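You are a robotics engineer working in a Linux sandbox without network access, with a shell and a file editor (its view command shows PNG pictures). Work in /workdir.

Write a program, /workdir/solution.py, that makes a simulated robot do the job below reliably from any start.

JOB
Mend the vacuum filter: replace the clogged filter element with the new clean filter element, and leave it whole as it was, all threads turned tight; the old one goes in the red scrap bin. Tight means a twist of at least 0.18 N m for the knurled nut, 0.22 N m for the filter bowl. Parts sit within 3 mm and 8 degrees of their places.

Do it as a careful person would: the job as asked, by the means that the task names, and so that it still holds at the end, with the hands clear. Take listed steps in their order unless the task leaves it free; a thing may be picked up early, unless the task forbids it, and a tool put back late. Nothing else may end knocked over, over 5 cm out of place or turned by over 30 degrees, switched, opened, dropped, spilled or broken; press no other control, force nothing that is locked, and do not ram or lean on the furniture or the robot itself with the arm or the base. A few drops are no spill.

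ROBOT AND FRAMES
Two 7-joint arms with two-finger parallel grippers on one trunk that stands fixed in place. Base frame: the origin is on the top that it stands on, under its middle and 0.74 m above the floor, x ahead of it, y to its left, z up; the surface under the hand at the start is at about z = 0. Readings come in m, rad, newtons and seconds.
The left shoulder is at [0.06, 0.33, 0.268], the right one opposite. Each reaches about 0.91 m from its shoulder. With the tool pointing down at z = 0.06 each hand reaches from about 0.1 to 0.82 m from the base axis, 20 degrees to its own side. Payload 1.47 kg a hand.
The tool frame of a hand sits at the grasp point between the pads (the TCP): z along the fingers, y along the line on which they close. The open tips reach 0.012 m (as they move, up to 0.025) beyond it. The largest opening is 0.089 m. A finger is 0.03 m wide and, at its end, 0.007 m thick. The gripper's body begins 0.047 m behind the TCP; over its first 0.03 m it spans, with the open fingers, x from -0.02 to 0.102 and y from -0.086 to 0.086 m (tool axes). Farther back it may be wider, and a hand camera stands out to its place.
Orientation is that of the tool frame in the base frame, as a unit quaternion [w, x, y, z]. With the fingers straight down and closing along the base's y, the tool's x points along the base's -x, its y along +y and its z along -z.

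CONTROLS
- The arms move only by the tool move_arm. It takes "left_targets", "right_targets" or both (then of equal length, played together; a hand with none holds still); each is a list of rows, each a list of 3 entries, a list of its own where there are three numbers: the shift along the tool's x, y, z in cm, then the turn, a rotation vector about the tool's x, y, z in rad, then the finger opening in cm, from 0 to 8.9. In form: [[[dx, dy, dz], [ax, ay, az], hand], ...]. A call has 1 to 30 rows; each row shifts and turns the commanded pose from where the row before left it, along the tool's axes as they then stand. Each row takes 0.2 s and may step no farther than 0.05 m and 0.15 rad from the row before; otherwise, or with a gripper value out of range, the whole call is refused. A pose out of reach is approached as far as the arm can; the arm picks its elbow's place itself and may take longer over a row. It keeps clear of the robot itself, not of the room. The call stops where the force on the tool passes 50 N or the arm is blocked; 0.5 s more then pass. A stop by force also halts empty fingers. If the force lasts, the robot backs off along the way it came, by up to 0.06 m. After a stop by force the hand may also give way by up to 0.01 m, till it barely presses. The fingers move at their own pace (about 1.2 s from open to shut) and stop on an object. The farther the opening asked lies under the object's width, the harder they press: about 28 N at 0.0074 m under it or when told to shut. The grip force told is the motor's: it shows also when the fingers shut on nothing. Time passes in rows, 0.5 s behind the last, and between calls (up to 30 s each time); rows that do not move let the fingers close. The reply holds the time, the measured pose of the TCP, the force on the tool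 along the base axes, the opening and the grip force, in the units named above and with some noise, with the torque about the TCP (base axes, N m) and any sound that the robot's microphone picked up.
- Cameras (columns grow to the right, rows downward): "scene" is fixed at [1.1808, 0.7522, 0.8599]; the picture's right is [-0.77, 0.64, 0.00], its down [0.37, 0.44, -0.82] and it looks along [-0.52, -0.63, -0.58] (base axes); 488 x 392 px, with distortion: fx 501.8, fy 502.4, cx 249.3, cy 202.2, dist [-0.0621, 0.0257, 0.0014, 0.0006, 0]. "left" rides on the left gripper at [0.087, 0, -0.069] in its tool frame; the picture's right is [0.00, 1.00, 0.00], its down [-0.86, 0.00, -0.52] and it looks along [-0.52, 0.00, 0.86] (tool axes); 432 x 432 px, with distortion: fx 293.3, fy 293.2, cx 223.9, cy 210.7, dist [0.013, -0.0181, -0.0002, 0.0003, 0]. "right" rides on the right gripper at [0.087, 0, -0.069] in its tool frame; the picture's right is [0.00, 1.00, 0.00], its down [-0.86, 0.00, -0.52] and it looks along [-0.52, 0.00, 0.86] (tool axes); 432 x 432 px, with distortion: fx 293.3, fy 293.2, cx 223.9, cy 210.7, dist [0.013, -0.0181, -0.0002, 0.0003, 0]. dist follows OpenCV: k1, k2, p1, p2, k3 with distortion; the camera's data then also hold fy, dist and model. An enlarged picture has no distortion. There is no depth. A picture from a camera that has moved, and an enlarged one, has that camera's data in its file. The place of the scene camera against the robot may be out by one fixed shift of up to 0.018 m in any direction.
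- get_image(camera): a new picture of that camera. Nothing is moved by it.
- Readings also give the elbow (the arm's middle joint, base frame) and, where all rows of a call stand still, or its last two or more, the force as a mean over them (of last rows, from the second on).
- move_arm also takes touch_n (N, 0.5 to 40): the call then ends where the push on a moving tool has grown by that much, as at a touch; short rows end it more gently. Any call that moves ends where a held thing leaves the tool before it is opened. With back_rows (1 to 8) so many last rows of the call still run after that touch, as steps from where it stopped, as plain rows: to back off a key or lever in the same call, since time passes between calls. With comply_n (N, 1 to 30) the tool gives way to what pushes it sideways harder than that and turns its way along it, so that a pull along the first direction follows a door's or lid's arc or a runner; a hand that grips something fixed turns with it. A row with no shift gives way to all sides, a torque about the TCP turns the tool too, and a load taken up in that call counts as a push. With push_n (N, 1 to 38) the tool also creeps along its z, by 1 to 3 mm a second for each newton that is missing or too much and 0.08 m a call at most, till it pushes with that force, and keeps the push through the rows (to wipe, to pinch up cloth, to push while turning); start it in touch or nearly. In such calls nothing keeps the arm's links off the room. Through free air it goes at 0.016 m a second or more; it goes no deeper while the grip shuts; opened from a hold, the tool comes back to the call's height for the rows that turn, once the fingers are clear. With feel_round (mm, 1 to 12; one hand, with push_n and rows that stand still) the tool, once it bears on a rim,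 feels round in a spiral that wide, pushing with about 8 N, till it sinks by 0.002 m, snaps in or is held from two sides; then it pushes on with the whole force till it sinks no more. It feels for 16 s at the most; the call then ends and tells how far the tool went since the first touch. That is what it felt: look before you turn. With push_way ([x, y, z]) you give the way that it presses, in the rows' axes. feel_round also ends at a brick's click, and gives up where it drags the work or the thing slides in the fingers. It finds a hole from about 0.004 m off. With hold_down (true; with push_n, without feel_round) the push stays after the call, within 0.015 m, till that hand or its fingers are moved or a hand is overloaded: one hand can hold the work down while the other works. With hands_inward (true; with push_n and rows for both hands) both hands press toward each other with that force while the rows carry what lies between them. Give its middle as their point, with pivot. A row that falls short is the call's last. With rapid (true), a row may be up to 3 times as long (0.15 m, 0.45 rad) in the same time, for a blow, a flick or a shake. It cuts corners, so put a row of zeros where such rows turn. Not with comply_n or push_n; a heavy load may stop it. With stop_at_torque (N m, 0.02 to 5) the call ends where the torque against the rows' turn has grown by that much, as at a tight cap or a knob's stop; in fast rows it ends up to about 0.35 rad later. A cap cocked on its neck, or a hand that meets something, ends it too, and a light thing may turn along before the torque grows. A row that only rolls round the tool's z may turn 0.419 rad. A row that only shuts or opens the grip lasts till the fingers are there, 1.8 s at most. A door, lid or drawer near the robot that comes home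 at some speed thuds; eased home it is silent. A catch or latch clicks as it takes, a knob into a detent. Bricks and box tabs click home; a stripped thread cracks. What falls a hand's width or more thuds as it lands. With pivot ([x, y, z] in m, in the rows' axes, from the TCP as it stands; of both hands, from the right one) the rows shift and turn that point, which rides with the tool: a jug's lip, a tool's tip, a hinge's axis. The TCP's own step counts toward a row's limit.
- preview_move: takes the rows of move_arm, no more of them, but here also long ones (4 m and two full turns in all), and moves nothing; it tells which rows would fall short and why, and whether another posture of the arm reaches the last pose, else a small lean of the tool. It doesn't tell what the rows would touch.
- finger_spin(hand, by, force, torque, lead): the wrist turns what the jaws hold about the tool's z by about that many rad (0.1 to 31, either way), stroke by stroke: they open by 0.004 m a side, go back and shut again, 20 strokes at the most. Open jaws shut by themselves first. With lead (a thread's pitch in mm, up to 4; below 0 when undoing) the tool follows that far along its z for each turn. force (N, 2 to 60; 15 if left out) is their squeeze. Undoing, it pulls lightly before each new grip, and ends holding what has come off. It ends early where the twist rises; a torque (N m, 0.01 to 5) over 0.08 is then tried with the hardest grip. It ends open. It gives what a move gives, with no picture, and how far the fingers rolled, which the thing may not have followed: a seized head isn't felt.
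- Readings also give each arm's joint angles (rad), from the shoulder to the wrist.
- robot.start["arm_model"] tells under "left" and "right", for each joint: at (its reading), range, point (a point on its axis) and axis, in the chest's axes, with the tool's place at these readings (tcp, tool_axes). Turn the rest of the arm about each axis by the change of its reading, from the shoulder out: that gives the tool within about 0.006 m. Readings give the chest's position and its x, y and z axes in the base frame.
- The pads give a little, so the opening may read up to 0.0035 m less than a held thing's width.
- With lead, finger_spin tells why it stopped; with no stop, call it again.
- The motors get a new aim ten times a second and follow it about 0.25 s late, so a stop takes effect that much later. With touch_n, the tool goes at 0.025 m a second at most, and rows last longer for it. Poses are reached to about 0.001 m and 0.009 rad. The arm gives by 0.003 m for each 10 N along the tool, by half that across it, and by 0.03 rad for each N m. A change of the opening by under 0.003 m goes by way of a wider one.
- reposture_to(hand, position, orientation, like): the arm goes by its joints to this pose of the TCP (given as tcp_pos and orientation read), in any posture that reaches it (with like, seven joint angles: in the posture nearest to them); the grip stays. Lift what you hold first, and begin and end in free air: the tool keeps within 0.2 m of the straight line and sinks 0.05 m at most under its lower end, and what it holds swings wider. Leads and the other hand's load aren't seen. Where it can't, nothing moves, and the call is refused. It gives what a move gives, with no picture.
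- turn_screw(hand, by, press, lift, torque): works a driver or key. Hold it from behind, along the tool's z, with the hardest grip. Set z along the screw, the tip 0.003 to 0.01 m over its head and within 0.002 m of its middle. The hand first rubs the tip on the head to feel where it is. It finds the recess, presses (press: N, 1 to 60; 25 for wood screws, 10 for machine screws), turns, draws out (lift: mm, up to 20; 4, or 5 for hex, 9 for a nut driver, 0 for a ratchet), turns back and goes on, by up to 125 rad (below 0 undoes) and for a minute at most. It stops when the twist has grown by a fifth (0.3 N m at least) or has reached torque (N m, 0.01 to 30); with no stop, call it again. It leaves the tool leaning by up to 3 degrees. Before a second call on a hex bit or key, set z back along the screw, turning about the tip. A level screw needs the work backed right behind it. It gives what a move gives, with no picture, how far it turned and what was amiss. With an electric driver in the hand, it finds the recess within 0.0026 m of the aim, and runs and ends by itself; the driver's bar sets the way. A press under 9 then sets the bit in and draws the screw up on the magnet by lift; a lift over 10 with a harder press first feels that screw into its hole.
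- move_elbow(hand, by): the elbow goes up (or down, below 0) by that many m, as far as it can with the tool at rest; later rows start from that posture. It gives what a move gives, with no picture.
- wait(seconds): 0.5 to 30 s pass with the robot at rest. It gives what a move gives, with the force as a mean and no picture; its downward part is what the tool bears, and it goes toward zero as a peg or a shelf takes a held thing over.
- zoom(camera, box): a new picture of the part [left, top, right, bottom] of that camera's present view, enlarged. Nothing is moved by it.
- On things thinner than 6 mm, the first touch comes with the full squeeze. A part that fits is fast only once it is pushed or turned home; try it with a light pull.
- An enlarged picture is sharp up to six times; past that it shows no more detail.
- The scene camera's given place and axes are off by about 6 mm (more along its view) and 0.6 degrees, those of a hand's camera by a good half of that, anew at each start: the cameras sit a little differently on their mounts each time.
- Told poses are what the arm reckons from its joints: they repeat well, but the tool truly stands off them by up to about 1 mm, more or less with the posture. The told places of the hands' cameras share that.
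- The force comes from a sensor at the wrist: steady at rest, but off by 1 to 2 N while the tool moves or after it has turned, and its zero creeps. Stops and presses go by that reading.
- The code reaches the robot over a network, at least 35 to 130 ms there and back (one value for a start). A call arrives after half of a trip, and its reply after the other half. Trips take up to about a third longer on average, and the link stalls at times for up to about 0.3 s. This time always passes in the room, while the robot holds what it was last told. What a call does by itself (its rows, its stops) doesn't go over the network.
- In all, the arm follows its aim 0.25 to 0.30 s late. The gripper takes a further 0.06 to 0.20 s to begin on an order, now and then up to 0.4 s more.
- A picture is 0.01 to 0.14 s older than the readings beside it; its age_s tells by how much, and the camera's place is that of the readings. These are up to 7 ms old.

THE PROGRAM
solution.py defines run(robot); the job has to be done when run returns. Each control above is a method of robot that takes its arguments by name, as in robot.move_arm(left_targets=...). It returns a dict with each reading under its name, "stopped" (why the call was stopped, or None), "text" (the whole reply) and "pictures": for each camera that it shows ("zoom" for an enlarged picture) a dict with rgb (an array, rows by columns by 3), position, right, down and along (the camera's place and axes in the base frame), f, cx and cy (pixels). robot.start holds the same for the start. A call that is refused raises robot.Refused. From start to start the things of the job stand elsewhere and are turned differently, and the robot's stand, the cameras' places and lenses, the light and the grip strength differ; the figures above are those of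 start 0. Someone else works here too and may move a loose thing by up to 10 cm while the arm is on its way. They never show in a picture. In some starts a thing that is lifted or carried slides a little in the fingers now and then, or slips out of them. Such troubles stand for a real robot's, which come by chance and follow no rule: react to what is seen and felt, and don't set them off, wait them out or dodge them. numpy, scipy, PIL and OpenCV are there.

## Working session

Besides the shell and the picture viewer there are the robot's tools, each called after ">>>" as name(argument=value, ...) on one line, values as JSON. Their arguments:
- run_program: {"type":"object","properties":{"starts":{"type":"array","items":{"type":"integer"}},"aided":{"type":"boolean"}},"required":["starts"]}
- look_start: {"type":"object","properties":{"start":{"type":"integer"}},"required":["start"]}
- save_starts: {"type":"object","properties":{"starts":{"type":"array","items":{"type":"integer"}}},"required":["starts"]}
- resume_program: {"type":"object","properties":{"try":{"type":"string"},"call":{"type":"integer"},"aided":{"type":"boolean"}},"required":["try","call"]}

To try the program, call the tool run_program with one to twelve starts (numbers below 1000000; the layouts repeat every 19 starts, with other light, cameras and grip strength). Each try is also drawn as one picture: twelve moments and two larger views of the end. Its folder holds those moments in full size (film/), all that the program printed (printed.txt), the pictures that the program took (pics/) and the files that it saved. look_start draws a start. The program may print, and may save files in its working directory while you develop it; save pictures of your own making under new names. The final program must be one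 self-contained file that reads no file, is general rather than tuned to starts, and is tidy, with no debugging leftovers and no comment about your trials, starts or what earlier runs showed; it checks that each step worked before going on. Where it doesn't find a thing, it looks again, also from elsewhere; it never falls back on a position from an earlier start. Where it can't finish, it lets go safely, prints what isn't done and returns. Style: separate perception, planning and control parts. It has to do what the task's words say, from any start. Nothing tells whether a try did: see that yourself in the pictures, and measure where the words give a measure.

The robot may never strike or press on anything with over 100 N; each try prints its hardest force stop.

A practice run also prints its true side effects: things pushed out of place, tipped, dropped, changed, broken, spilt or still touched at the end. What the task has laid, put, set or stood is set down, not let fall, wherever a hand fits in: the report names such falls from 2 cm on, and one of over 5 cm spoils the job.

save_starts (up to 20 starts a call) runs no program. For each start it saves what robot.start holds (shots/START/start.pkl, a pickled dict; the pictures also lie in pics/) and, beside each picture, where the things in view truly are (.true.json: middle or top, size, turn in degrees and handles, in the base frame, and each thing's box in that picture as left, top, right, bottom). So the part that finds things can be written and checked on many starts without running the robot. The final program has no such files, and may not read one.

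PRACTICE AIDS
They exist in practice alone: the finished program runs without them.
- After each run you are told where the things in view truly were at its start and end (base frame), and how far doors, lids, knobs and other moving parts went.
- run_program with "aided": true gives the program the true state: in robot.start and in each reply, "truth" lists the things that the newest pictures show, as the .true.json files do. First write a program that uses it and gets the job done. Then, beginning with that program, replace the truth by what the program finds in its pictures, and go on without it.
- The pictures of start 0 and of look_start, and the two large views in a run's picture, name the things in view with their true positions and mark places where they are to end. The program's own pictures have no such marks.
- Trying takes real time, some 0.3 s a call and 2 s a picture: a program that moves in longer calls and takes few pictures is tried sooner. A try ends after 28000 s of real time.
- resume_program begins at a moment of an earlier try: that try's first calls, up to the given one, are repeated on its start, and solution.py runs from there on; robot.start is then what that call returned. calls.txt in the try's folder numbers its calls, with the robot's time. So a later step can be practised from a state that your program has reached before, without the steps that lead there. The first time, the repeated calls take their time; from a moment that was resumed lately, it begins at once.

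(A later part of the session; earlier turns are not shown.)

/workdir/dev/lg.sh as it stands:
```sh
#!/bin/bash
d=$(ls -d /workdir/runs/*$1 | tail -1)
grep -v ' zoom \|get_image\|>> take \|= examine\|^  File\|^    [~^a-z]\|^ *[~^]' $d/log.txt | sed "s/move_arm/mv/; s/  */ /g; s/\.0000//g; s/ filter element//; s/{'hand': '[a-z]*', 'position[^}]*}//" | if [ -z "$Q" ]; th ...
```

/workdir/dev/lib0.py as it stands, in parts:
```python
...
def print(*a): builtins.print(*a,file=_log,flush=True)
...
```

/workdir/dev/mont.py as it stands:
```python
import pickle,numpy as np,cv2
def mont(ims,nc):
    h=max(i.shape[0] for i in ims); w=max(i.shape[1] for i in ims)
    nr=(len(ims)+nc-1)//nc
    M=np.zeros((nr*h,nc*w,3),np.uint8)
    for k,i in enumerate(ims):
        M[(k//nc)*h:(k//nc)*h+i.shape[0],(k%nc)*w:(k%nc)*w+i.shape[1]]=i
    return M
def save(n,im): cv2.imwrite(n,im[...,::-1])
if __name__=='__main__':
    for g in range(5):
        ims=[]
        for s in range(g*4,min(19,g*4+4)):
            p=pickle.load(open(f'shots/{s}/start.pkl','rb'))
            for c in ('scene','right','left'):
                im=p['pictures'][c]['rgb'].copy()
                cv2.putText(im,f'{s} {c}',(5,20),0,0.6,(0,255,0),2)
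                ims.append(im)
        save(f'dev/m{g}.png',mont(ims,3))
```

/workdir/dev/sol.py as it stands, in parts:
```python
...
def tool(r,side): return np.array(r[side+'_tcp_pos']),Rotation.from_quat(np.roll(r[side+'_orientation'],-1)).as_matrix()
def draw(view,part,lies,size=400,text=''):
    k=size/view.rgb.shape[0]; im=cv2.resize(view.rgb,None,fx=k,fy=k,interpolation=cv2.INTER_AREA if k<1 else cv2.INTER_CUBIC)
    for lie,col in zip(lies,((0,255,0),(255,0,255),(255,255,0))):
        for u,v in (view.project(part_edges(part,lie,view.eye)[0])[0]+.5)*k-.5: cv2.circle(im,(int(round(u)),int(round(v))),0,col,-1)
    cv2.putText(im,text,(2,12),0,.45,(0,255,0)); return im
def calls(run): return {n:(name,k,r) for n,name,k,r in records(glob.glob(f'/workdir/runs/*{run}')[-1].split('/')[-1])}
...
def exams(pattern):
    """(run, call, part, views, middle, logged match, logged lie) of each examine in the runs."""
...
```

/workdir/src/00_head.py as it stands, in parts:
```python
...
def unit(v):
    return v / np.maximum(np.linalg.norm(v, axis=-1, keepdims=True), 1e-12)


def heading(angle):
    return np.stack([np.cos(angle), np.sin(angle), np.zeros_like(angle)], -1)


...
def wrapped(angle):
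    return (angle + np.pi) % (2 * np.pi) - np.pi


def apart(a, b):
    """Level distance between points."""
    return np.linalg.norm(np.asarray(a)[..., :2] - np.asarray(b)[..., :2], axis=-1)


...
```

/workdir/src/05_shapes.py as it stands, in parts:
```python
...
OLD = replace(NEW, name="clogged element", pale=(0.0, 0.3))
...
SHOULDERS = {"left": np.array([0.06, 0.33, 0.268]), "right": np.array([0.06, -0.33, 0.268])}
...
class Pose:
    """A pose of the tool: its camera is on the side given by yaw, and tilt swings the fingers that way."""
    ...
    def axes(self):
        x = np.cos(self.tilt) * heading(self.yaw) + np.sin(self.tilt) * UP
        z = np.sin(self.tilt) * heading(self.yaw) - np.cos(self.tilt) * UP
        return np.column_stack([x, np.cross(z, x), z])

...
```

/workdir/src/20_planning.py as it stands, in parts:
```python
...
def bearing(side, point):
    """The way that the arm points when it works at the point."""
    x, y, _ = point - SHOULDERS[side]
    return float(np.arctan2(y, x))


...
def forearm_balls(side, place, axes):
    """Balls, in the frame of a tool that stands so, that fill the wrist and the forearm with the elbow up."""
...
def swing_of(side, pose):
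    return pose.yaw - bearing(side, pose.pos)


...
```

```bash
cd /workdir/dev && cat > t25.py <<'E'
from sol import *
def wrist_bend(side, pose):
    wrist, *_, elbow = forearm_balls(side, pose.pos, pose.axes)[:, :3] @ pose.axes.T + pose.pos
    return np.cross(unit(wrist - elbow), pose.axes[:, 2]) @ heading(bearing(side, wrist) + np.pi / 2), wrist+(elbow-wrist)/.75
last=None
for run in ('033_start222','034_start216','034_start212','032_start227'):
    for n,(name,k,r) in calls(run).items():
        if name=='move_arm' and not isinstance(r,str) and 'touch_n' in k and len(k.get('left_targets') or k['right_targets'])>2:
            side='left' if 'left_targets' in k else 'right'; p,R=tool(r,side)
            pose=Pose(p,np.arctan2(R[0,1],-R[1,1]),np.arctan2(R[2,0],-R[2,2])); q=np.array(r[side+'_joint angles'])
            if abs(pose.tilt)>0.2 or n%11==0:
                b,e=wrist_bend(side,pose)
                print(run[-3:],n,side[0],f'r {apart(p,SHOULDERS[side]):.2f} z {p[2]:.2f} sw {wrapped(swing_of(side,pose)):.1f} t {pose.tilt:.2f} pred {b:.2f} act {np.sin(q[5])*np.cos(q[4]):.2f}',q[[2,4,5]].round(1),(e-r[side+'_elbow']).round(2))
E
python3 t25.py
```

```text
222 44 l r 0.64 z 0.13 sw -2.4 t 0.00 pred 1.00 act 0.88 [ 0.2 -0.1  1.1] [ 0.   -0.02 -0.07]
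222 143 l r 0.64 z 0.14 sw 2.6 t 0.00 pred 1.00 act 0.90 [-0.1  0.   1.1] [ 0.02 -0.   -0.07]
222 189 l r 0.64 z 0.10 sw 2.4 t -0.24 pred 0.88 act 0.65 [0.  0.3 0.7] [ 0.02 -0.   -0.07]
222 216 l r 0.83 z 0.05 sw -0.6 t 0.70 pred 0.74 act 0.56 [0.3 0.4 0.6] [-0.01  0.   -0.07]
222 223 l r 0.56 z 0.05 sw 0.0 t 0.71 pred -0.18 act -0.41 [ 0.6  0.6 -0.5] [-0.   -0.06 -0.06]
222 242 l r 0.56 z 0.06 sw 2.1 t -0.25 pred 0.79 act 0.54 [0.  0.4 0.6] [ 0.02  0.01 -0.07]
222 252 l r 0.74 z 0.06 sw -2.4 t -0.25 pred 0.96 act 0.80 [-0.1 -0.1  0.9] [ 0.    0.   -0.07]
222 286 l r 0.57 z 0.06 sw -2.1 t 0.00 pred 0.92 act 0.70 [ 0.1 -0.1  0.8] [ 0.   -0.02 -0.07]
222 297 l r 0.64 z 0.10 sw -2.1 t 0.00 pred 0.99 act 0.85 [ 0. -0.  1.] [ 0.01 -0.01 -0.07]
222 382 l r 0.46 z 0.03 sw -2.0 t -0.45 pred 0.55 act 0.31 [ 0.4 -1.   0.7] [-0.03 -0.06 -0.07]
222 392 l r 0.58 z 0.03 sw 0.0 t 1.05 pred -0.69 act -0.88 [-0.3 -0.1 -1.1] [ 0.04  0.05 -0.06]
222 431 l r 0.55 z 0.03 sw 2.4 t -0.45 pred 0.46 act 0.21 [0.3 0.8 0.3] [ 0.01 -0.02 -0.07]
222 440 l r 0.45 z 0.03 sw -0.0 t 1.05 pred -0.94 act -0.99 [ 0.   0.  -1.4] [-0.01  0.   -0.08]
222 461 l r 0.48 z 0.03 sw -0.0 t -0.45 pred 1.00 act 0.94 [ 0.2 -0.1  1.3] [-0.02 -0.03 -0.07]
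222 488 l r 0.52 z 0.03 sw 2.4 t -0.45 pred 0.39 act 0.15 [0.5 0.7 0.2] [-0.   -0.04 -0.07]
222 498 l r 0.45 z 0.07 sw 0.0 t 1.05 pred -0.91 act -0.97 [-0.  -0.  -1.3] [ 0.01 -0.   -0.08]
222 522 l r 0.40 z 0.03 sw 2.4 t -0.45 pred 0.16 act 0.06 [-0.1  1.4  0.3] [ 0.06 -0.01 -0.07]
222 532 l r 0.45 z 0.03 sw 0.0 t 1.05 pred -0.94 act -0.99 [-0.1 -0.  -1.4] [ 0.01  0.02 -0.08]
222 553 l r 0.48 z 0.03 sw 0.0 t -0.45 pred 1.00 act 0.95 [-0.   0.   1.3] [ 0.01 -0.01 -0.07]
222 560 l r 0.58 z 0.03 sw -0.0 t 1.05 pred -0.69 act -0.88 [ 0.   0.  -1.1] [-0.01  0.   -0.07]
222 717 l r 0.47 z 0.04 sw 0.7 t -0.45 pred 0.97 act 0.87 [0.  0.3 1.1] [ 0.02  0.   -0.07]
222 725 l r 0.53 z 0.06 sw -0.0 t 1.05 pred -0.75 act -0.90 [-0.5 -0.1 -1.1] [ 0.06  0.04 -0.06]
222 817 l r 0.66 z 0.06 sw 1.0 t 0.25 pred 0.91 act 0.65 [ 0.3 -0.5  0.9] [-0.03 -0.03 -0.07]
222 835 l r 0.67 z 0.06 sw -2.1 t -0.45 pred 0.79 act 0.49 [ 0.3 -0.9  0.8] [-0.04 -0.03 -0.07]
216 310 l r 0.21 z 0.03 sw -1.2 t 0.97 pred 0.53 act 0.38 [-0.3  1.1  1. ] [ 0.11  0.1  -0.14]
216 319 l r 0.57 z 0.05 sw -1.5 t -0.60 pred 0.84 act 0.57 [ 0.4 -0.9  1.3] [-0.06 -0.04 -0.07]
216 344 l r 0.58 z 0.06 sw 0.0 t -0.45 pred 0.90 act 0.96 [ 0.4 -0.3  1.6] [-0.03 -0.02 -0.07]
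216 347 l r 0.58 z 0.06 sw 0.0 t -0.45 pred 0.89 act 0.96 [ 0.4 -0.3  1.6] [-0.02 -0.02 -0.07]
216 354 l r 0.13 z 0.06 sw 0.5 t -0.45 pred 0.88 act 0.86 [0.2 0.2 1.1] [ 0.02 -0.11 -0.02]
216 369 r r 0.25 z 0.06 sw 1.3 t 0.50 pred 0.47 act 0.40 [0.2 0.9 0.8] [ 0.08  0.11 -0.05]
216 377 r r 0.35 z 0.06 sw 0.6 t 0.50 pred -0.00 act 0.02 [-0.1  1.5  0.3] [ 0.09  0.01 -0.07]
216 429 r r 0.30 z 0.04 sw 0.0 t -0.01 pred 0.55 act 0.41 [0.1 0.  0.4] [ 0.06  0.03 -0.06]
216 451 r r 0.31 z 0.03 sw 0.0 t -0.45 pred 0.96 act 0.83 [ 0.1 -0.   1. ] [ 0.03  0.02 -0.06]
216 460 r r 0.38 z 0.04 sw 0.6 t 1.05 pred -0.45 act -0.33 [-2.7 -1.1 -0.8] [ 0.02  0.14 -0.05]
216 589 r r 0.60 z 0.03 sw -2.1 t -0.60 pred 0.57 act 0.39 [0.6 0.5 0.5] [-0.05  0.03 -0.06]
216 603 r r 0.29 z 0.03 sw 1.0 t 0.97 pred 0.16 act 0.13 [-2.1  1.4  0.7] [ 0.1  -0.05 -0.14]
216 628 r r 0.32 z 0.03 sw 0.9 t -0.45 pred 0.87 act 0.71 [ 0.2 -0.4  0.9] [ 0.03  0.04 -0.07]
216 637 r r 0.35 z 0.03 sw 0.9 t 1.05 pred 0.07 act -0.05 [-0.4  1.6  1.2] [ 0.09 -0.07 -0.14]
216 721 r r 0.26 z 0.04 sw -2.0 t -0.45 pred 0.32 act 0.29 [-0.2  0.9  0.5] [ 0.11  0.06 -0.06]
216 732 r r 0.26 z 0.06 sw 1.3 t 1.05 pred 0.61 act 0.44 [-0.6  1.1  1.2] [ 0.12 -0.04 -0.12]
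216 759 r r 0.42 z 0.13 sw 2.4 t 0.00 pred 0.89 act 0.71 [0.3 0.  0.8] [ 0.01  0.05 -0.05]
212 77 r r 0.29 z 0.08 sw 2.4 t 0.00 pred 0.70 act 0.59 [-0.4 -0.3  0.7] [ 0.07  0.06 -0.04]
212 121 r r 0.35 z 0.14 sw 2.9 t -0.00 pred 0.87 act 0.70 [-0.9 -0.4  0.9] [-0.04  0.11 -0.02]
212 161 r r 0.35 z 0.13 sw 1.2 t -0.25 pred 0.91 act 0.78 [ 0.1 -0.2  0.9] [ 0.03  0.05 -0.05]
212 165 r r 0.35 z 0.14 sw 1.2 t -0.25 pred 0.92 act 0.80 [ 0.1 -0.2  1. ] [ 0.03  0.05 -0.05]
212 176 r r 0.35 z 0.12 sw 1.2 t -0.00 pred 0.83 act 0.68 [0.1 0.  0.7] [ 0.05  0.04 -0.05]
212 245 r r 0.43 z 0.03 sw -0.7 t -0.45 pred 0.96 act 0.82 [-0.1  0.3  1.1] [ 0.02 -0.03 -0.07]
212 255 r r 0.47 z 0.04 sw 0.3 t 1.05 pred -0.78 act -0.64 [-0.5  2.6  0.9] [ 0.1  -0.06 -0.15]
212 293 r r 0.13 z 0.06 sw 0.0 t -0.45 pred 0.89 act 0.86 [0.2 0.1 1. ] [ 0.09  0.04 -0.03]
212 296 r r 0.13 z 0.06 sw 0.0 t -0.45 pred 0.91 act 0.88 [0.2 0.1 1.1] [ 0.1   0.04 -0.03]
212 301 r r 0.29 z 0.06 sw -0.0 t -0.44 pred 0.97 act 0.85 [ 0.5 -0.1  1. ] [ 0.    0.05 -0.06]
212 444 r r 0.44 z 0.03 sw 0.3 t 0.97 pred -0.78 act -0.56 [0.2 2.6 0.7] [ 0.04  0.1  -0.16]
212 473 r r 0.44 z 0.03 sw 0.3 t 0.97 pred -0.78 act -0.60 [-0.4  2.6  0.8] [ 0.08  0.08 -0.16]
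212 490 r r 0.44 z 0.14 sw 0.3 t 0.97 pred -0.57 act -0.28 [-0.3  2.4  0.4] [ 0.05  0.12 -0.08]
212 491 r r 0.44 z 0.03 sw 0.3 t 0.97 pred -0.78 act -0.61 [-0.4  2.6  0.8] [ 0.08  0.08 -0.16]
227 44 l r 0.64 z 0.13 sw -2.4 t 0.00 pred 1.00 act 0.88 [ 0.1 -0.1  1.1] [ 0.   -0.02 -0.07]
227 164 l r 0.64 z 0.10 sw 1.5 t 0.70 pred 0.78 act 0.81 [-0.4 -0.5  1.1] [ 0.02  0.01 -0.07]
227 175 l r 0.85 z 0.06 sw 0.0 t 0.71 pred 0.69 act 0.33 [-0.1  0.2  0.3] [-0.01  0.01 -0.06]
227 187 l r 0.57 z 0.06 sw -1.8 t -0.00 pred 0.92 act 0.70 [ 0.  -0.   0.8] [ 0.01 -0.01 -0.07]
227 198 l r 0.64 z 0.10 sw -1.8 t -0.00 pred 0.99 act 0.86 [-0.  0.  1.] [ 0.01 -0.   -0.07]
227 209 l r 0.48 z 0.03 sw -1.8 t -0.00 pred 0.78 act 0.53 [ 0.1 -0.   0.6] [ 0.01 -0.02 -0.07]
227 220 l r 0.64 z 0.12 sw -1.8 t -0.00 pred 1.00 act 0.88 [-0.   0.   1.1] [ 0.01 -0.01 -0.07]
227 330 l r 0.46 z 0.08 sw 2.4 t -0.00 pred 0.85 act 0.63 [ 0.3 -0.1  0.7] [ 0.02 -0.03 -0.06]
```

```bash
cd /workdir && dev/lg.sh 034_start222 | awk '/INJECT clogged/{f=1} f' | grep -v 'reposture\|>> install\|>> fetch\|## fit\|= suspects' | uniq | head -64 | cut -c1-150; cd dev;  python3 - <<'E'
from sol import *
E=[e for e in exams('034_start222') if e[2] is OLD and e[5]>0.4]
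ims=[draw(v,e[2],[e[6]],330,f'{e[1]} {e[5]}') for e in (E[0],E[-1]) for v in e[3]]
save('m.png',mont(ims,6))
E
```

```text
!! INJECT clogged element 0 8
 215 411.1 l mv 8 [738.6 48.7 157.3] F [0.4, 0.3, -0.2] Tz -0.01 gap 0.0236 0.1 
 T clogged [0.656, 0.028, 0.017] tilt 90 yaw -145.0 [-0.008, 0.041]
 T red scrap bin [0.745, 0.066, 0.038] tilt 0 yaw -159.0 [0.0, 0.075]
!! put_in_bin Lost('the clogged element slipped out of the fingers')
>> locate [clogged element]
 216 414.1 l mv 11 [604.7 80.4 309.9] F [0.4, 0.5, 0.2] Tz 0.0 gap 0.0888 0.1 
## suspects clogged element ([0.656, 0.028, 0.017], 90) [14, 101, 101, 16]
>> examine [clogged element,[0.6468 0.0398 0.01 ]]
 222 422.5 l mv 2 [594.5 60.1 309.6] F [0.1, 0.2, 0.1] Tz -0.01 gap 0.0888 0.2 
 = fit_anyhow [clogged element] [0.8511,Lie[672. 6.1 17. ][-0.58 0.82 0. ]] 1.2s
>> scrap []
 = reachable [[0.0135,Pose[738.1 48.8 60.6],-2.77,-0.25]] [0.0135,Pose[738.1 48.8 60.6],-2.77,-0.25] 0.0s
>> pick_up [clogged element,left,-0.2500]
 = reachable [[0.0124,Pose[649.8 24.7 34.9],0.62,0.30]] [0.0124,Pose[649.8 24.7 34.9],0.62,0.30] 0.1s
>> drag [clogged element,[ 0.0326 0.0231 -0. ]]
 = reachable [[0.0124,Pose[649.8 24.7 34.9],0.62,0.30]] [0.0124,Pose[649.8 24.7 34.9],0.62,0.30] 0.1s
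 231 432.8 l mv 2 [622.5 42.6 309.9] F [0.0, 0.3, -0.1] Tz 0.01 gap 0.07 0.1 
 233 440.1 l mv 8 [650.5 24.2 127.2] F [-0.2, 0.4, -0.2] Tz -0.03 gap 0.07 0.1 
 = fit_near [clogged element] [0.6630,Lie[671.7 5.5 17. ][-0.58 0.82 0. ]] 0.1s
 235 444.7 l mv 19 {'touch_n': 2} [650.2 24.6 36.1] F [0.0, 0.0, 0.2] Tz 0.0 gap 0.07 0.0 
 236 447.4 l mv 1 [650.3 24.5 36.2] F [-0.5, 0.5, 2.3] Tz 0.01 gap 0.056 10.9 
 237 449.3 l mv 9 {'touch_n': 6} [666.9 37.2 36. ] F [0.3, -0.3, 0.4] Tz 0.03 gap 0.056 10.8 {'stopped': '7 (left hand): touch'}
 T clogged [0.672, 0.04, 0.017] tilt 90 yaw -145.0 [-0.008, 0.041]
 238 450.4 l mv 1 [667. 37.3 35.9] F [0.4, -0.1, -1.0] Tz 0.01 gap 0.0704 0.0 
 239 451.6 l mv 3 [667. 37. 126.1] F [0.1, -0.2, -1.3] Tz 0.01 gap 0.0704 0.0 
>> look_again [clogged element,[0.6882 0.0515 0.017 ]]
>> locate [clogged element,[[0.6882 0.0515 0.017 ]]]
>> examine [clogged element,[0.6882 0.0515 0.017 ]]
 240 454.4 l mv 9 [604.8 79.3 309.7] F [0.7, -0.1, -0.3] Tz 0.0 gap 0.0884 0.2 
 = fit_anyhow [clogged element] [0.8929,Lie[688.9 18.4 15.5][-0.58 0.81 0. ]] 3.0s
 = reachable [[-0.1194,Pose[664. 53.4 29.6],2.19,-0.60]] [-0.1194,Pose[664. 53.4 29.6],2.19,-0.60] 0.2s
 250 475.2 l mv 10 [664.2 53.5 128. ] F [0.7, -0.5, 0.1] Tz -0.01 gap 0.0536 0.1 
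 = fit_near [clogged element] [0.8844,Lie[688.3 17.2 15.5][-0.58 0.82 0. ]] 0.2s
 252 476.2 l mv 1 [663.7 52. 126.8] F [0.3, -0.6, -0.7] Tz 0.01 gap 0.0536 0.1 
 253 478.4 l mv 20 {'touch_n': 4} [664.1 51.9 101.1] F [0.6, 0.1, 0.8] Tz -0.04 gap 0.0536 0.1 {'stopped': '8 (left hand): touch'}
 = fit_near [clogged element] [0.8788,Lie[689.3 16.5 15.5][-0.58 0.82 0. ]] 0.1s
!! pick_up Trouble('the fingers do not get round the clogged element')
 255 479.5 l mv 1 [663. 52.3 126.4] F [-0.4, 0.2, 0.4] Tz 0.01 gap 0.0536 0.1 
 T red scrap bin [0.745, 0.067, 0.038] tilt 0 yaw -160.0 [0.0, 0.075]
>> scrap []
 = reachable [[0.0135,Pose[738.1 48.8 60.6],-2.77,-0.25]] [0.0135,Pose[738.1 48.8 60.6],-2.77,-0.25] 0.3s
>> pick_up [clogged element,left,-0.2500]
 = reachable [[-0.0078,Pose[667.1 35. 33.5],0.62,0.30]] [-0.0078,Pose[667.1 35. 33.5],0.62,0.30] 0.1s
>> drag [clogged element,[ 0.0204 0.0145 -0. ]]
 = reachable [[-0.0078,Pose[667.1 35. 33.5],0.62,0.30]] [-0.0078,Pose[667.1 35. 33.5],0.62,0.30] 0.1s
 259 483.3 l mv 5 [667.1 34.5 126.8] F [0.1, 0.5, 0.1] Tz 0.0 gap 0.0704 0.1 
 261 487.2 l mv 4 [667.3 35.9 127.1] F [-0.5, 0.6, 0.5] Tz -0.04 gap 0.0704 0.0 
 = fit_near [clogged element] [0.7765,Lie[688.1 17.6 15.5][-0.58 0.82 0. ]] 0.2s
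 263 491.8 l mv 19 {'touch_n': 2} [666.5 34.3 33.1] F [0.3, 0.1, 0.2] Tz 0.01 gap 0.0704 0.0 
 264 493.0 l mv 1 [666.4 34.5 33. ] F [0.2, 0.0, 0.0] Tz 0.0 gap 0.056 11.6 
 T clogged [0.674, 0.039, 0.017] tilt 90 yaw -144.0 [-0.007, 0.041]
 265 494.8 l mv 6 {'touch_n': 6} [686.6 49.1 33.5] F [-0.1, -0.3, -0.4] Tz 0.01 gap 0.056 11.5 
 T clogged [0.694, 0.054, 0.017] tilt 90 yaw -144.0 [-0.007, 0.042]
 T red scrap bin [0.761, 0.075, 0.038] tilt 0 yaw -157.0 [0.0, 0.075]
 266 496.0 l mv 1 [686.9 49.2 34.1] F [0.1, 0.0, 0.3] Tz 0.01 gap 0.0704 0.2 
 267 497.1 l mv 3 [686.3 49.4 125.6] F [0.3, -0.1, 0.3] Tz 0.02 gap 0.0704 0.1 
>> look_again [clogged element,[0.6923 0.055 0.0156]]
>> locate [clogged element,[[0.6923 0.055 0.0156]]]
>> examine [clogged element,[0.6923 0.055 0.0156]]
 268 500.1 l mv 10 [609.1 89.3 310.4] F [0.0, -0.2, 0.3] Tz -0.02 gap 0.0884 0.0 
 = fit_anyhow [clogged element] [0.8231,Lie[710.4 32. 15.1][-0.58 0.81 0.01]] 3.8s
 = reachable [[-0.0615,Pose[691.1 58.8 34.3],2.19,0.00]] [-0.0615,Pose[691.1 58.8 34.3],2.19,0.00] 0.1s
 = reachable [[-0.0615,Pose[691.1 58.8 34.3],2.19,0.00]] [-0.0615,Pose[691.1 58.8 34.3],2.19,0.00] 0.2s
```

View /workdir/dev/m.png

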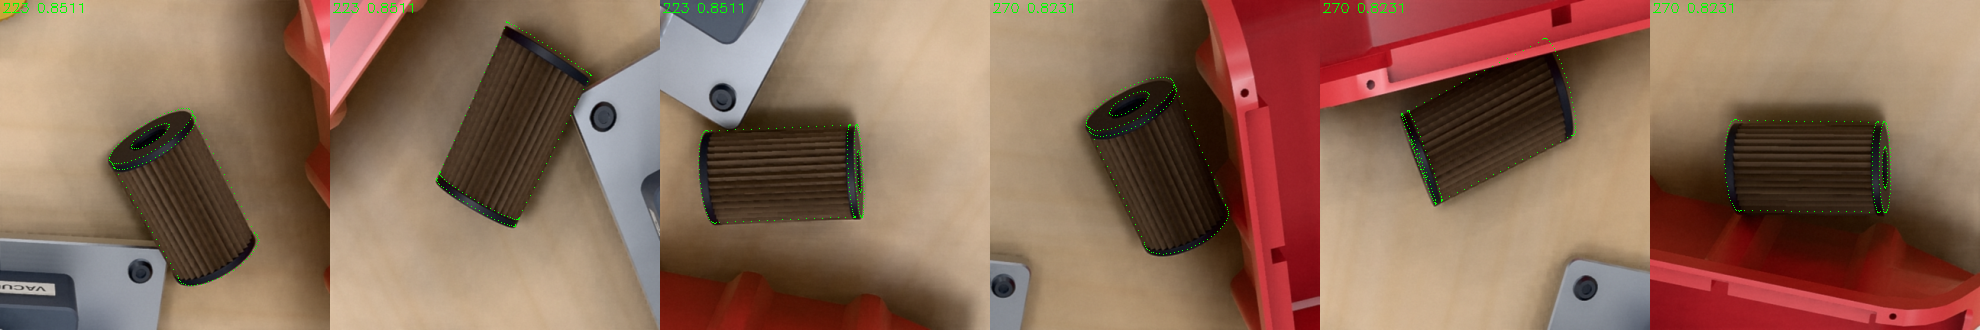

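```bash
cd /workdir && wc -l src/* && cat src/00_head.py src/05_shapes.py src/10_coarse.py
```

```text
   58 src/00_head.py
  163 src/05_shapes.py
  165 src/10_coarse.py
  216 src/12_fine.py
  376 src/20_planning.py
  212 src/30_control.py
  544 src/40_job.py
 1734 total
"""Mend the vacuum filter: bowl, nut and cap off, elements changed, all put back and turned tight.

The file has four parts: the shapes of things, perception, planning and control.
Lengths are in metres and angles in radians, in the base frame unless said otherwise.
"""
from contextlib import suppress
from dataclasses import dataclass, replace
from functools import cached_property, partial
from itertools import chain, combinations, groupby, product

import cv2
import numpy as np
from scipy import ndimage
from scipy.spatial.transform import Rotation

UP = np.array([0.0, 0.0, 1.0])


def at(point, z):
    """The point at height z over or under the given one."""
    return np.array([point[0], point[1], z], float)


def unit(v):
    return v / np.maximum(np.linalg.norm(v, axis=-1, keepdims=True), 1e-12)


def heading(angle):
    return np.stack([np.cos(angle), np.sin(angle), np.zeros_like(angle)], -1)


def about_z(angle):
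    return Rotation.from_rotvec(angle * UP).as_matrix()


def wrapped(angle):
    return (angle + np.pi) % (2 * np.pi) - np.pi


def apart(a, b):
    """Level distance between points."""
    return np.linalg.norm(np.asarray(a)[..., :2] - np.asarray(b)[..., :2], axis=-1)


def grid(centre, reach, step):
    """A square of points on the table, indexed by x, then y."""
    ticks = np.arange(-round(reach / step), round(reach / step) + 1) * step
    x, y = np.meshgrid(centre[0] + ticks, centre[1] + ticks, indexing="ij")
    return np.stack([x, y, np.zeros_like(x)], -1)


def best_first(options):
    """Pairs of a merit and a choice, sorted."""
    return sorted(options, key=lambda option: -option[0])


def best_of(options):
    return best_first(options)[0]

# ======================================================================== shapes

@dataclass(frozen=True)
class Part:
    """A round part of the filter. Heights on it count from its foot."""
    name: str
    colour: str
    radius: float
    height: float
    seat: float         # height of its foot over the table when it is fitted
    hold: float         # height on it for the middle of the pads
    tubes: tuple        # its body: inner radius, outer radius, lower end, upper end
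    rings: tuple        # its circular edges: radius, height
    faces: tuple        # circles on which its colour shows: radius, height
    pitch: float = 0.0
    travel: float = 0.0  # length of its thread
    tight: float = 0.0   # least twist in N m
    reversible: bool = False
    pale: tuple = (0.0, 1.0)    # least and greatest share of its mantle that looks pale
    clear_match: float = 0.8    # share of its edges that shows in a good picture


BOWL = Part("filter bowl", "drab", 0.0278, 0.092, 0.042, 0.07,
            tubes=((0.025, 0.0278, 0.0, 0.0159), (0.0275, 0.0275, 0.016, 0.09), (0.0245, 0.0245, 0.016, 0.085)),
            rings=((0.0278, 0.0), (0.0278, 0.0159), (0.0261, 0.0908), (0.0239, 0.0853)),
            faces=((0.02, 0.005), (0.02, 0.05), (0.02, 0.09)), pitch=0.002, travel=0.006, tight=0.22, clear_match=0.6)
NUT = Part("knurled nut", "gold", 0.0126, 0.016, 0.106, 0.0135,
           tubes=((0.004, 0.0126, 0.0048, 0.015), (0.004, 0.012, 0.004, 0.016), (0.004, 0.006, 0.0, 0.005)),
           rings=((0.012, 0.016), (0.0126, 0.015), (0.0126, 0.0048), (0.0042, 0.016), (0.0035, 0.015),
                  (0.0118, 0.004), (0.006, 0.004), (0.0058, 0.0), (0.004, 0.0)),
           faces=((0.007, 0.016), (0.011, 0.016), (0.005, 0.001)), pitch=0.001, travel=0.0055, tight=0.18)
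CAP = Part("baffle cap", "blue", 0.02035, 0.012, 0.094, 0.0135,
           tubes=((0.0178, 0.02035, 0.0, 0.011), (0.004, 0.019, 0.004, 0.0115)),
           rings=((0.02035, 0.011), (0.02035, 0.0), (0.0043, 0.012), (0.02035, 0.004),
                  (0.0178, 0.0), (0.0178, 0.004), (0.004, 0.004)),
           faces=((0.009, 0.012), (0.018, 0.012), (0.018, 0.002)))
NEW = Part("clean element", "drab", 0.01705, 0.056, 0.042, 0.045,
           tubes=((0.0077, 0.0168, 0.0, 0.056),),
           rings=((0.01705, 0.056), (0.01705, 0.0535), (0.01705, 0.0), (0.0077, 0.056), (0.0077, 0.0)),
           faces=((0.01, 0.056), (0.015, 0.056)), reversible=True, pale=(0.12, 1.0))
OLD = replace(NEW, name="clogged element", pale=(0.0, 0.3))

STUD_TOP = 0.113
BIN_RIM, BIN_FLOOR = 0.075, 0.003
BIN_OUTSIDE, BIN_INSIDE = (0.051, -0.085, 0.085), (0.037, -0.047, 0.071)   # half width, front, back
BIN_OUTLINES = {0.0: (0.041, -0.047, 0.075), 0.04: (0.046, -0.083, 0.079), 0.073: (0.05, -0.05, 0.084)}
LEAFLET, LEAFLET_TOP, LEAFLET_LEAN = (0.21, -0.097, 0.097), 0.27, 0.49

SHOULDERS = {"left": np.array([0.06, 0.33, 0.268]), "right": np.array([0.06, -0.33, 0.268])}
ROBOT_POSTS = [((0.0, 0.0), 0.05, 0.12), ((0.04, 0.0), 0.035, 0.12), ((-0.05, 0.0), 0.05, 0.5),    # middle, radius, height
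               *((shoulder, *size) for shoulder in SHOULDERS.values() for size in ((0.07, 0.1), (0.045, 0.35)))]
OTHER = {"left": "right", "right": "left"}
WIDE_OPEN = 0.089
CAMERA = np.array([0.087, 0.0, -0.069])
PAD, TIP = 0.013, 0.025     # middle of the pads and end of the fingers, beyond the TCP


def outside_box(points, box):
    """Signed level distance of points, given in the bin's axes, from one of its rectangles."""
    width, front, back = box
    return np.max([abs(points[..., 0]) - width, front - points[..., 1], points[..., 1] - back], 0)


def hand_balls(gap):
    """Balls (x, y, z, radius) in the tool frame that fill the hand."""
    balls = [(0.08, 0, -0.078, 0.03), (0.04, 0, -0.085, 0.025), (0, 0, -0.07, 0.024),
             (0, 0, -0.12, 0.048), (-0.01, 0, -0.18, 0.055), (0, 0, -0.26, 0.07)]
    for side in (1, -1):
        balls += [(x, side * (gap / 2 + out), z, 0.007)
                  for x in (-0.009, 0.009) for out, z in ((0.002, 0.018), (0.005, 0.003), (0.009, -0.012))]
        balls += [(0, side * (gap / 2 + 0.012), -0.035, 0.017), (0, side * (gap / 2 + 0.024), -0.067, 0.02)]
    return np.array(balls)


def finger_depth(tilt):
    """How far the fingers reach below the TCP."""
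    return TIP * np.cos(tilt) + 0.015 * abs(np.sin(tilt))


def finger_corners(gap):
    """Corners, in the tool frame, of a hull round each finger."""
    sides = ((gap / 2 - 0.005, TIP), (gap / 2 + 0.014, TIP), (gap / 2 - 0.005, -0.03), (gap / 2 + 0.055, -0.03))
    return np.array([[(x, side * y, z) for x in (-0.021, 0.021) for y, z in sides] for side in (1, -1)])


@dataclass(frozen=True, eq=False)
class Lie:
    """How a part lies: its foot, and the direction from there to its top."""
    foot: np.ndarray
    axis: np.ndarray

    def point(self, height):
        return self.foot + height * self.axis

    def circle(self, count):
        """Unit vectors round the axis."""
        u = unit(np.cross(self.axis, np.eye(3)[np.argmin(abs(self.axis))]))
        angle = np.arange(count)[:, None] * 2 * np.pi / count
        return np.cos(angle) * u + np.sin(angle) * np.cross(self.axis, u)

    def skin(self, part, margin=0.0):
        """Points on the part's mantle, or that far outside it."""
        heights = np.linspace(-margin, part.height + margin, 3)
        return np.concatenate([self.point(height) + (part.radius + margin) * self.circle(12) for height in heights])

    def middle(self, part):
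        return self.point(part.height / 2)

    def bottom(self, part):
        """Height of the part's lowest point."""
        return self.middle(part)[2] - abs(self.axis[2]) * part.height / 2 - np.hypot(*self.axis[:2]) * part.radius

    def moved(self, shift):
        return Lie(self.foot + shift, self.axis)


def lie_about(part, middle, axis):
    return Lie(middle - axis * part.height / 2, axis)


@dataclass(frozen=True, eq=False)
class Pose:
    """A pose of the tool: its camera is on the side given by yaw, and tilt swings the fingers that way."""
    pos: np.ndarray
    yaw: float
    tilt: float = 0.0

    @cached_property
    def axes(self):
        x = np.cos(self.tilt) * heading(self.yaw) + np.sin(self.tilt) * UP
        z = np.sin(self.tilt) * heading(self.yaw) - np.cos(self.tilt) * UP
        return np.column_stack([x, np.cross(z, x), z])

    def at(self, z):
        return replace(self, pos=at(self.pos, z))

    def moved(self, shift):
        return replace(self, pos=self.pos + shift)

    def screwed(self, centre, angle, rise):
        """Turned anticlockwise about the upright line through the centre, and raised."""
        return Pose(centre + about_z(angle) @ (self.pos - centre) + rise * UP, self.yaw + angle, self.tilt)

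    def equals(self, other):
        return np.allclose([*self.pos, self.yaw, self.tilt], [*other.pos, other.yaw, other.tilt])

    def steps_to(self, other, step=0.04):
        """Poses along the way to the other one, each within one row of the last."""
        way, turn = np.linalg.norm(other.pos - self.pos), abs(other.yaw - self.yaw) + abs(other.tilt - self.tilt)
        count = max(way / step, turn / 0.145)
        if self.tilt == other.tilt == 0:    # rows that barely shift may roll faster
            count = min(count, max(way / 0.00095, turn / 0.416))
        count = max(int(np.ceil(count)), 1)
        return [Pose(self.pos + s * (other.pos - self.pos), self.yaw + s * (other.yaw - self.yaw),
                     self.tilt + s * (other.tilt - self.tilt)) for s in np.arange(1, count + 1) / count]


def pose_with(tool_point, place, yaw, tilt=0.0):
    """The pose that brings a point of the tool frame to a place."""
    pose = Pose(place, yaw, tilt)
    return pose.moved(-pose.axes @ tool_point)


# ======================================================================== perception

class View:
    """A picture with its camera, and its pixels sorted by colour against the wooden table."""

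    def __init__(self, picture, shift=0.0, hidden=()):
        self.rgb = np.asarray(picture["rgb"])
        self.eye = np.array(picture["position"]) + shift
        self.axes = np.array([picture[k] for k in ("right", "down", "along")], float)
        self.focal = np.array([picture["f"], picture.get("fy", picture["f"])])
        self.middle = np.array([picture["cx"], picture["cy"]])
        self.dist = picture.get("dist")
        self.clear = np.ones(self.rgb.shape[:2], np.uint8)
        for corners in hidden:
            cv2.fillConvexPoly(self.clear, cv2.convexHull(self.project(corners)[0].astype(np.int32)), 0)

    def project(self, points):
        """Pixels and depths of points."""
        local = (points - self.eye) @ self.axes.T
        depth = np.maximum(local[..., 2], 1e-3)
        flat = local[..., :2] / depth[..., None]
        if self.dist is not None:
            r2 = np.minimum((flat ** 2).sum(-1, keepdims=True), 1.3)
            flat = flat * (1 + self.dist[0] * r2 + self.dist[1] * r2 ** 2)
        return flat * self.focal + self.middle, depth

    def shows(self, colour, points):
        """Whether each point is in sight and has that colour."""
        height, width = self.clear.shape
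        u, v = np.moveaxis(np.rint(self.project(points)[0]).astype(int), -1, 0)
        inside = (u >= 0) & (u < width) & (v >= 0) & (v < height)
        u, v = np.clip(u, 0, width - 1), np.clip(v, 0, height - 1)
        return self.colours[colour][v, u] & inside & (self.clear[v, u] > 0)

    @cached_property
    def colours(self):
        rgb = cv2.GaussianBlur(self.rgb.astype(np.float32), (0, 0), 0.8)
        r, g, b = np.moveaxis(np.log(rgb + 12), -1, 0)
        warm = r - b
        yellow = 2 * g - r - b - 0.3 * (warm - 0.2)
        light = rgb.mean(-1)
        woody = (warm > 0.2) & (warm < 0.6) & (abs(yellow) < 0.07) & (light > 70)
        wood_warm, wood_light = 0.35, 170.0
        if woody.mean() > 0.04:
            wood_warm, wood_light = np.median(warm[woody]), np.median(light[woody])
            yellow = yellow - np.median(yellow[woody])
        red = (yellow < -0.22) & (warm > 0) & (rgb[..., 0] > 0.25 * wood_light)
        blue = (warm < wood_warm - 0.75) & (rgb[..., 2] > 0.5 * wood_light)
        dark = (light < 0.45 * wood_light) & ~red & ~blue
        wood = (warm > 0.65 * wood_warm - 0.02) & (warm < wood_warm + 0.35) & (abs(yellow + 0.02) < 0.08) & ~dark
        gold = (yellow > 0.08) & (warm > 0.45 * wood_warm) & (rgb[..., 0] > 0.45 * wood_light)
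        return {"any": np.ones_like(red), "wood": wood, "red": red, "blue": blue, "dark": dark, "gold": gold,
                "ground": wood | red, "drab": ~(wood | red | blue | gold), "pale": rgb[..., 2] > 0.27 * wood_light}

    def share(self, colour, points, radius):
        """How much of a square of that half width round each point has the colour."""
        pixels, depth = self.project(points)
        half = (radius * self.focal[0] / depth)[..., None]
        size = self.clear.shape[::-1]
        u0, v0 = np.moveaxis(np.clip(np.rint(pixels - half), 0, size).astype(int), -1, 0)
        u1, v1 = np.moveaxis(np.clip(np.rint(pixels + half) + 1, 0, size).astype(int), -1, 0)
        hits, seen = (t[v1, u1] - t[v0, u1] - t[v1, u0] + t[v0, u0]
                      for t in (cv2.integral(self.colours[colour] * self.clear), cv2.integral(self.clear)))
        return hits / np.maximum(seen, 1)

    def spot(self, colour, points, radius):
        """How much each point looks like the middle of a lone spot of that colour and radius."""
        return self.share(colour, points, 0.7 * radius) - self.share(colour, points, 2.4 * radius)


def agreed(views, points, score):
    """The mean score over the views that show each point; few views count for less."""
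    seen = [view.shows("any", points) for view in views]
    return sum(s * score(view) for s, view in zip(seen, views)) / (sum(seen) + 1.0)


def peaks(points, score, least, count):
    """The best separate maxima of a score."""
    found = []
    while len(found) < count and score.max() > least:
        found.append(points[np.unravel_index(score.argmax(), score.shape)])
        score = np.where(apart(points, found[-1]) < 0.03, least, score)
    return found


def bare_table(views, points):
    """Where some view sees wood on a grid of points."""
    return ndimage.binary_opening(np.any([view.shows("wood", points) for view in views], 0), np.ones((3, 3)))


def table_top(bare):
    """The hull of the largest patch of bare table; walls are outside it."""
    patches, _ = ndimage.label(bare)
    largest = np.argwhere(patches == np.bincount(patches[bare]).argmax())
    return cv2.fillConvexPoly(np.zeros(bare.shape, np.uint8), cv2.convexHull(largest[:, ::-1].astype(np.int32)), 1)


def find_filter(views):
    """Likely places of the filter: a gold nut on a blue cap over a dark body, with bare table around."""
    points = grid((0.35, 0.0), 0.7, 0.005)
    look = agreed(views, points + 0.11 * UP, lambda view: (
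        view.spot("gold", points + (NUT.seat + NUT.height) * UP, NUT.radius)
        + view.share("blue", points + 0.1 * UP, 0.02) - view.share("blue", points + 0.1 * UP, 0.05)
        + 0.5 * view.share("dark", points + 0.035 * UP, 0.03)))
    bare = bare_table(views, points).astype(float)
    island = ndimage.uniform_filter(bare, 41) - 2 * ndimage.uniform_filter(bare, 11)
    return peaks(points, look * np.clip(island / 0.45, 0.3, 1), 0.12, 3)


def find_loose(views, part, middles):
    """A score for the part standing or lying on the table with its middle at each point."""
    return agreed(views, middles, lambda view: view.spot(part.colour, middles, part.radius)
                  * np.minimum(1, 0.2 + 2 * view.share("ground", middles, 2.5 * part.radius)))


def match_outlines(cells, layers, outlines):
    """Fit, place and yaw at which the rectangles best enclose the positive cells of their layers."""
    step = apart(cells[0, 0], cells[0, 1])
    margin = int(max(np.hypot(width, max(-front, back)) for width, front, back in outlines) / step) + 7
    best = -np.inf, None
    for yaw in np.arange(0, 2 * np.pi, np.radians(4)):
        local = grid((0, 0), margin * step, step) @ about_z(yaw)
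        fit = 0
        for layer, outline in zip(layers, outlines):
            outside = outside_box(local, outline)
            stencil = np.exp(-(outside / (4 * step)) ** 2) * np.where(outside < 0, 1.0, -0.6)
            stencil /= len(layers) * stencil[stencil > 0].sum()
            fit = fit + cv2.matchTemplate(np.float32(layer), np.float32(stencil), cv2.TM_CCORR)
        i, j = np.unravel_index(fit.argmax(), fit.shape)
        best = best_of([best, (fit[i, j], (cells[i + margin, j + margin], yaw))])
    return best


def find_bin(views):
    """Middle and yaw of the scrap bin, or None: its outlines lie on red, with no red just beyond."""
    def redness(points):
        return agreed(views, points, lambda view: 1.0 * view.shows("red", points) - view.shows("wood", points))

    table = grid((0.35, 0.0), 0.8, 0.01)
    red = agreed(views, table, lambda view: view.spot("red", table + 0.035 * UP, 0.06)
                 * view.share("red", table + 0.005 * UP, 0.02))
    fits = [(0.17, None)]
    for rough in peaks(table, red, 0.08, 2):
        cells = grid(rough, 0.17, 0.002)
        fits.append(match_outlines(cells, [redness(cells + z * UP) for z in BIN_OUTLINES], BIN_OUTLINES.values()))
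    return best_of(fits)[1]


def find_leaflet(cells, bare, stud):
    """Middle and yaw of the leaflet's stand, which faces the filter, from the patch of table that it hides; or None."""
    hidden = np.where(bare, -1.0, table_top(bare))
    found = best_of([(0.4, None), match_outlines(cells, [hidden], [LEAFLET])])[1]
    if found and (stud - found[0]) @ about_z(found[1])[:, 1] > 0:
        return found[0], found[1] + np.pi
    return found


def bin_is_there(view, scrap_bin):
    """Whether the view shows red all over the place of the bin, as far as that is in sight."""
    middle, yaw = scrap_bin
    local = grid((0, 0), 0.08, 0.005)
    floor = local[outside_box(local, BIN_INSIDE) < -0.005] @ about_z(yaw).T + middle
    points = np.concatenate([floor, floor + 0.04 * UP])
    return view.shows("red", points).sum() > 4 * view.shows("wood", points).sum()
```

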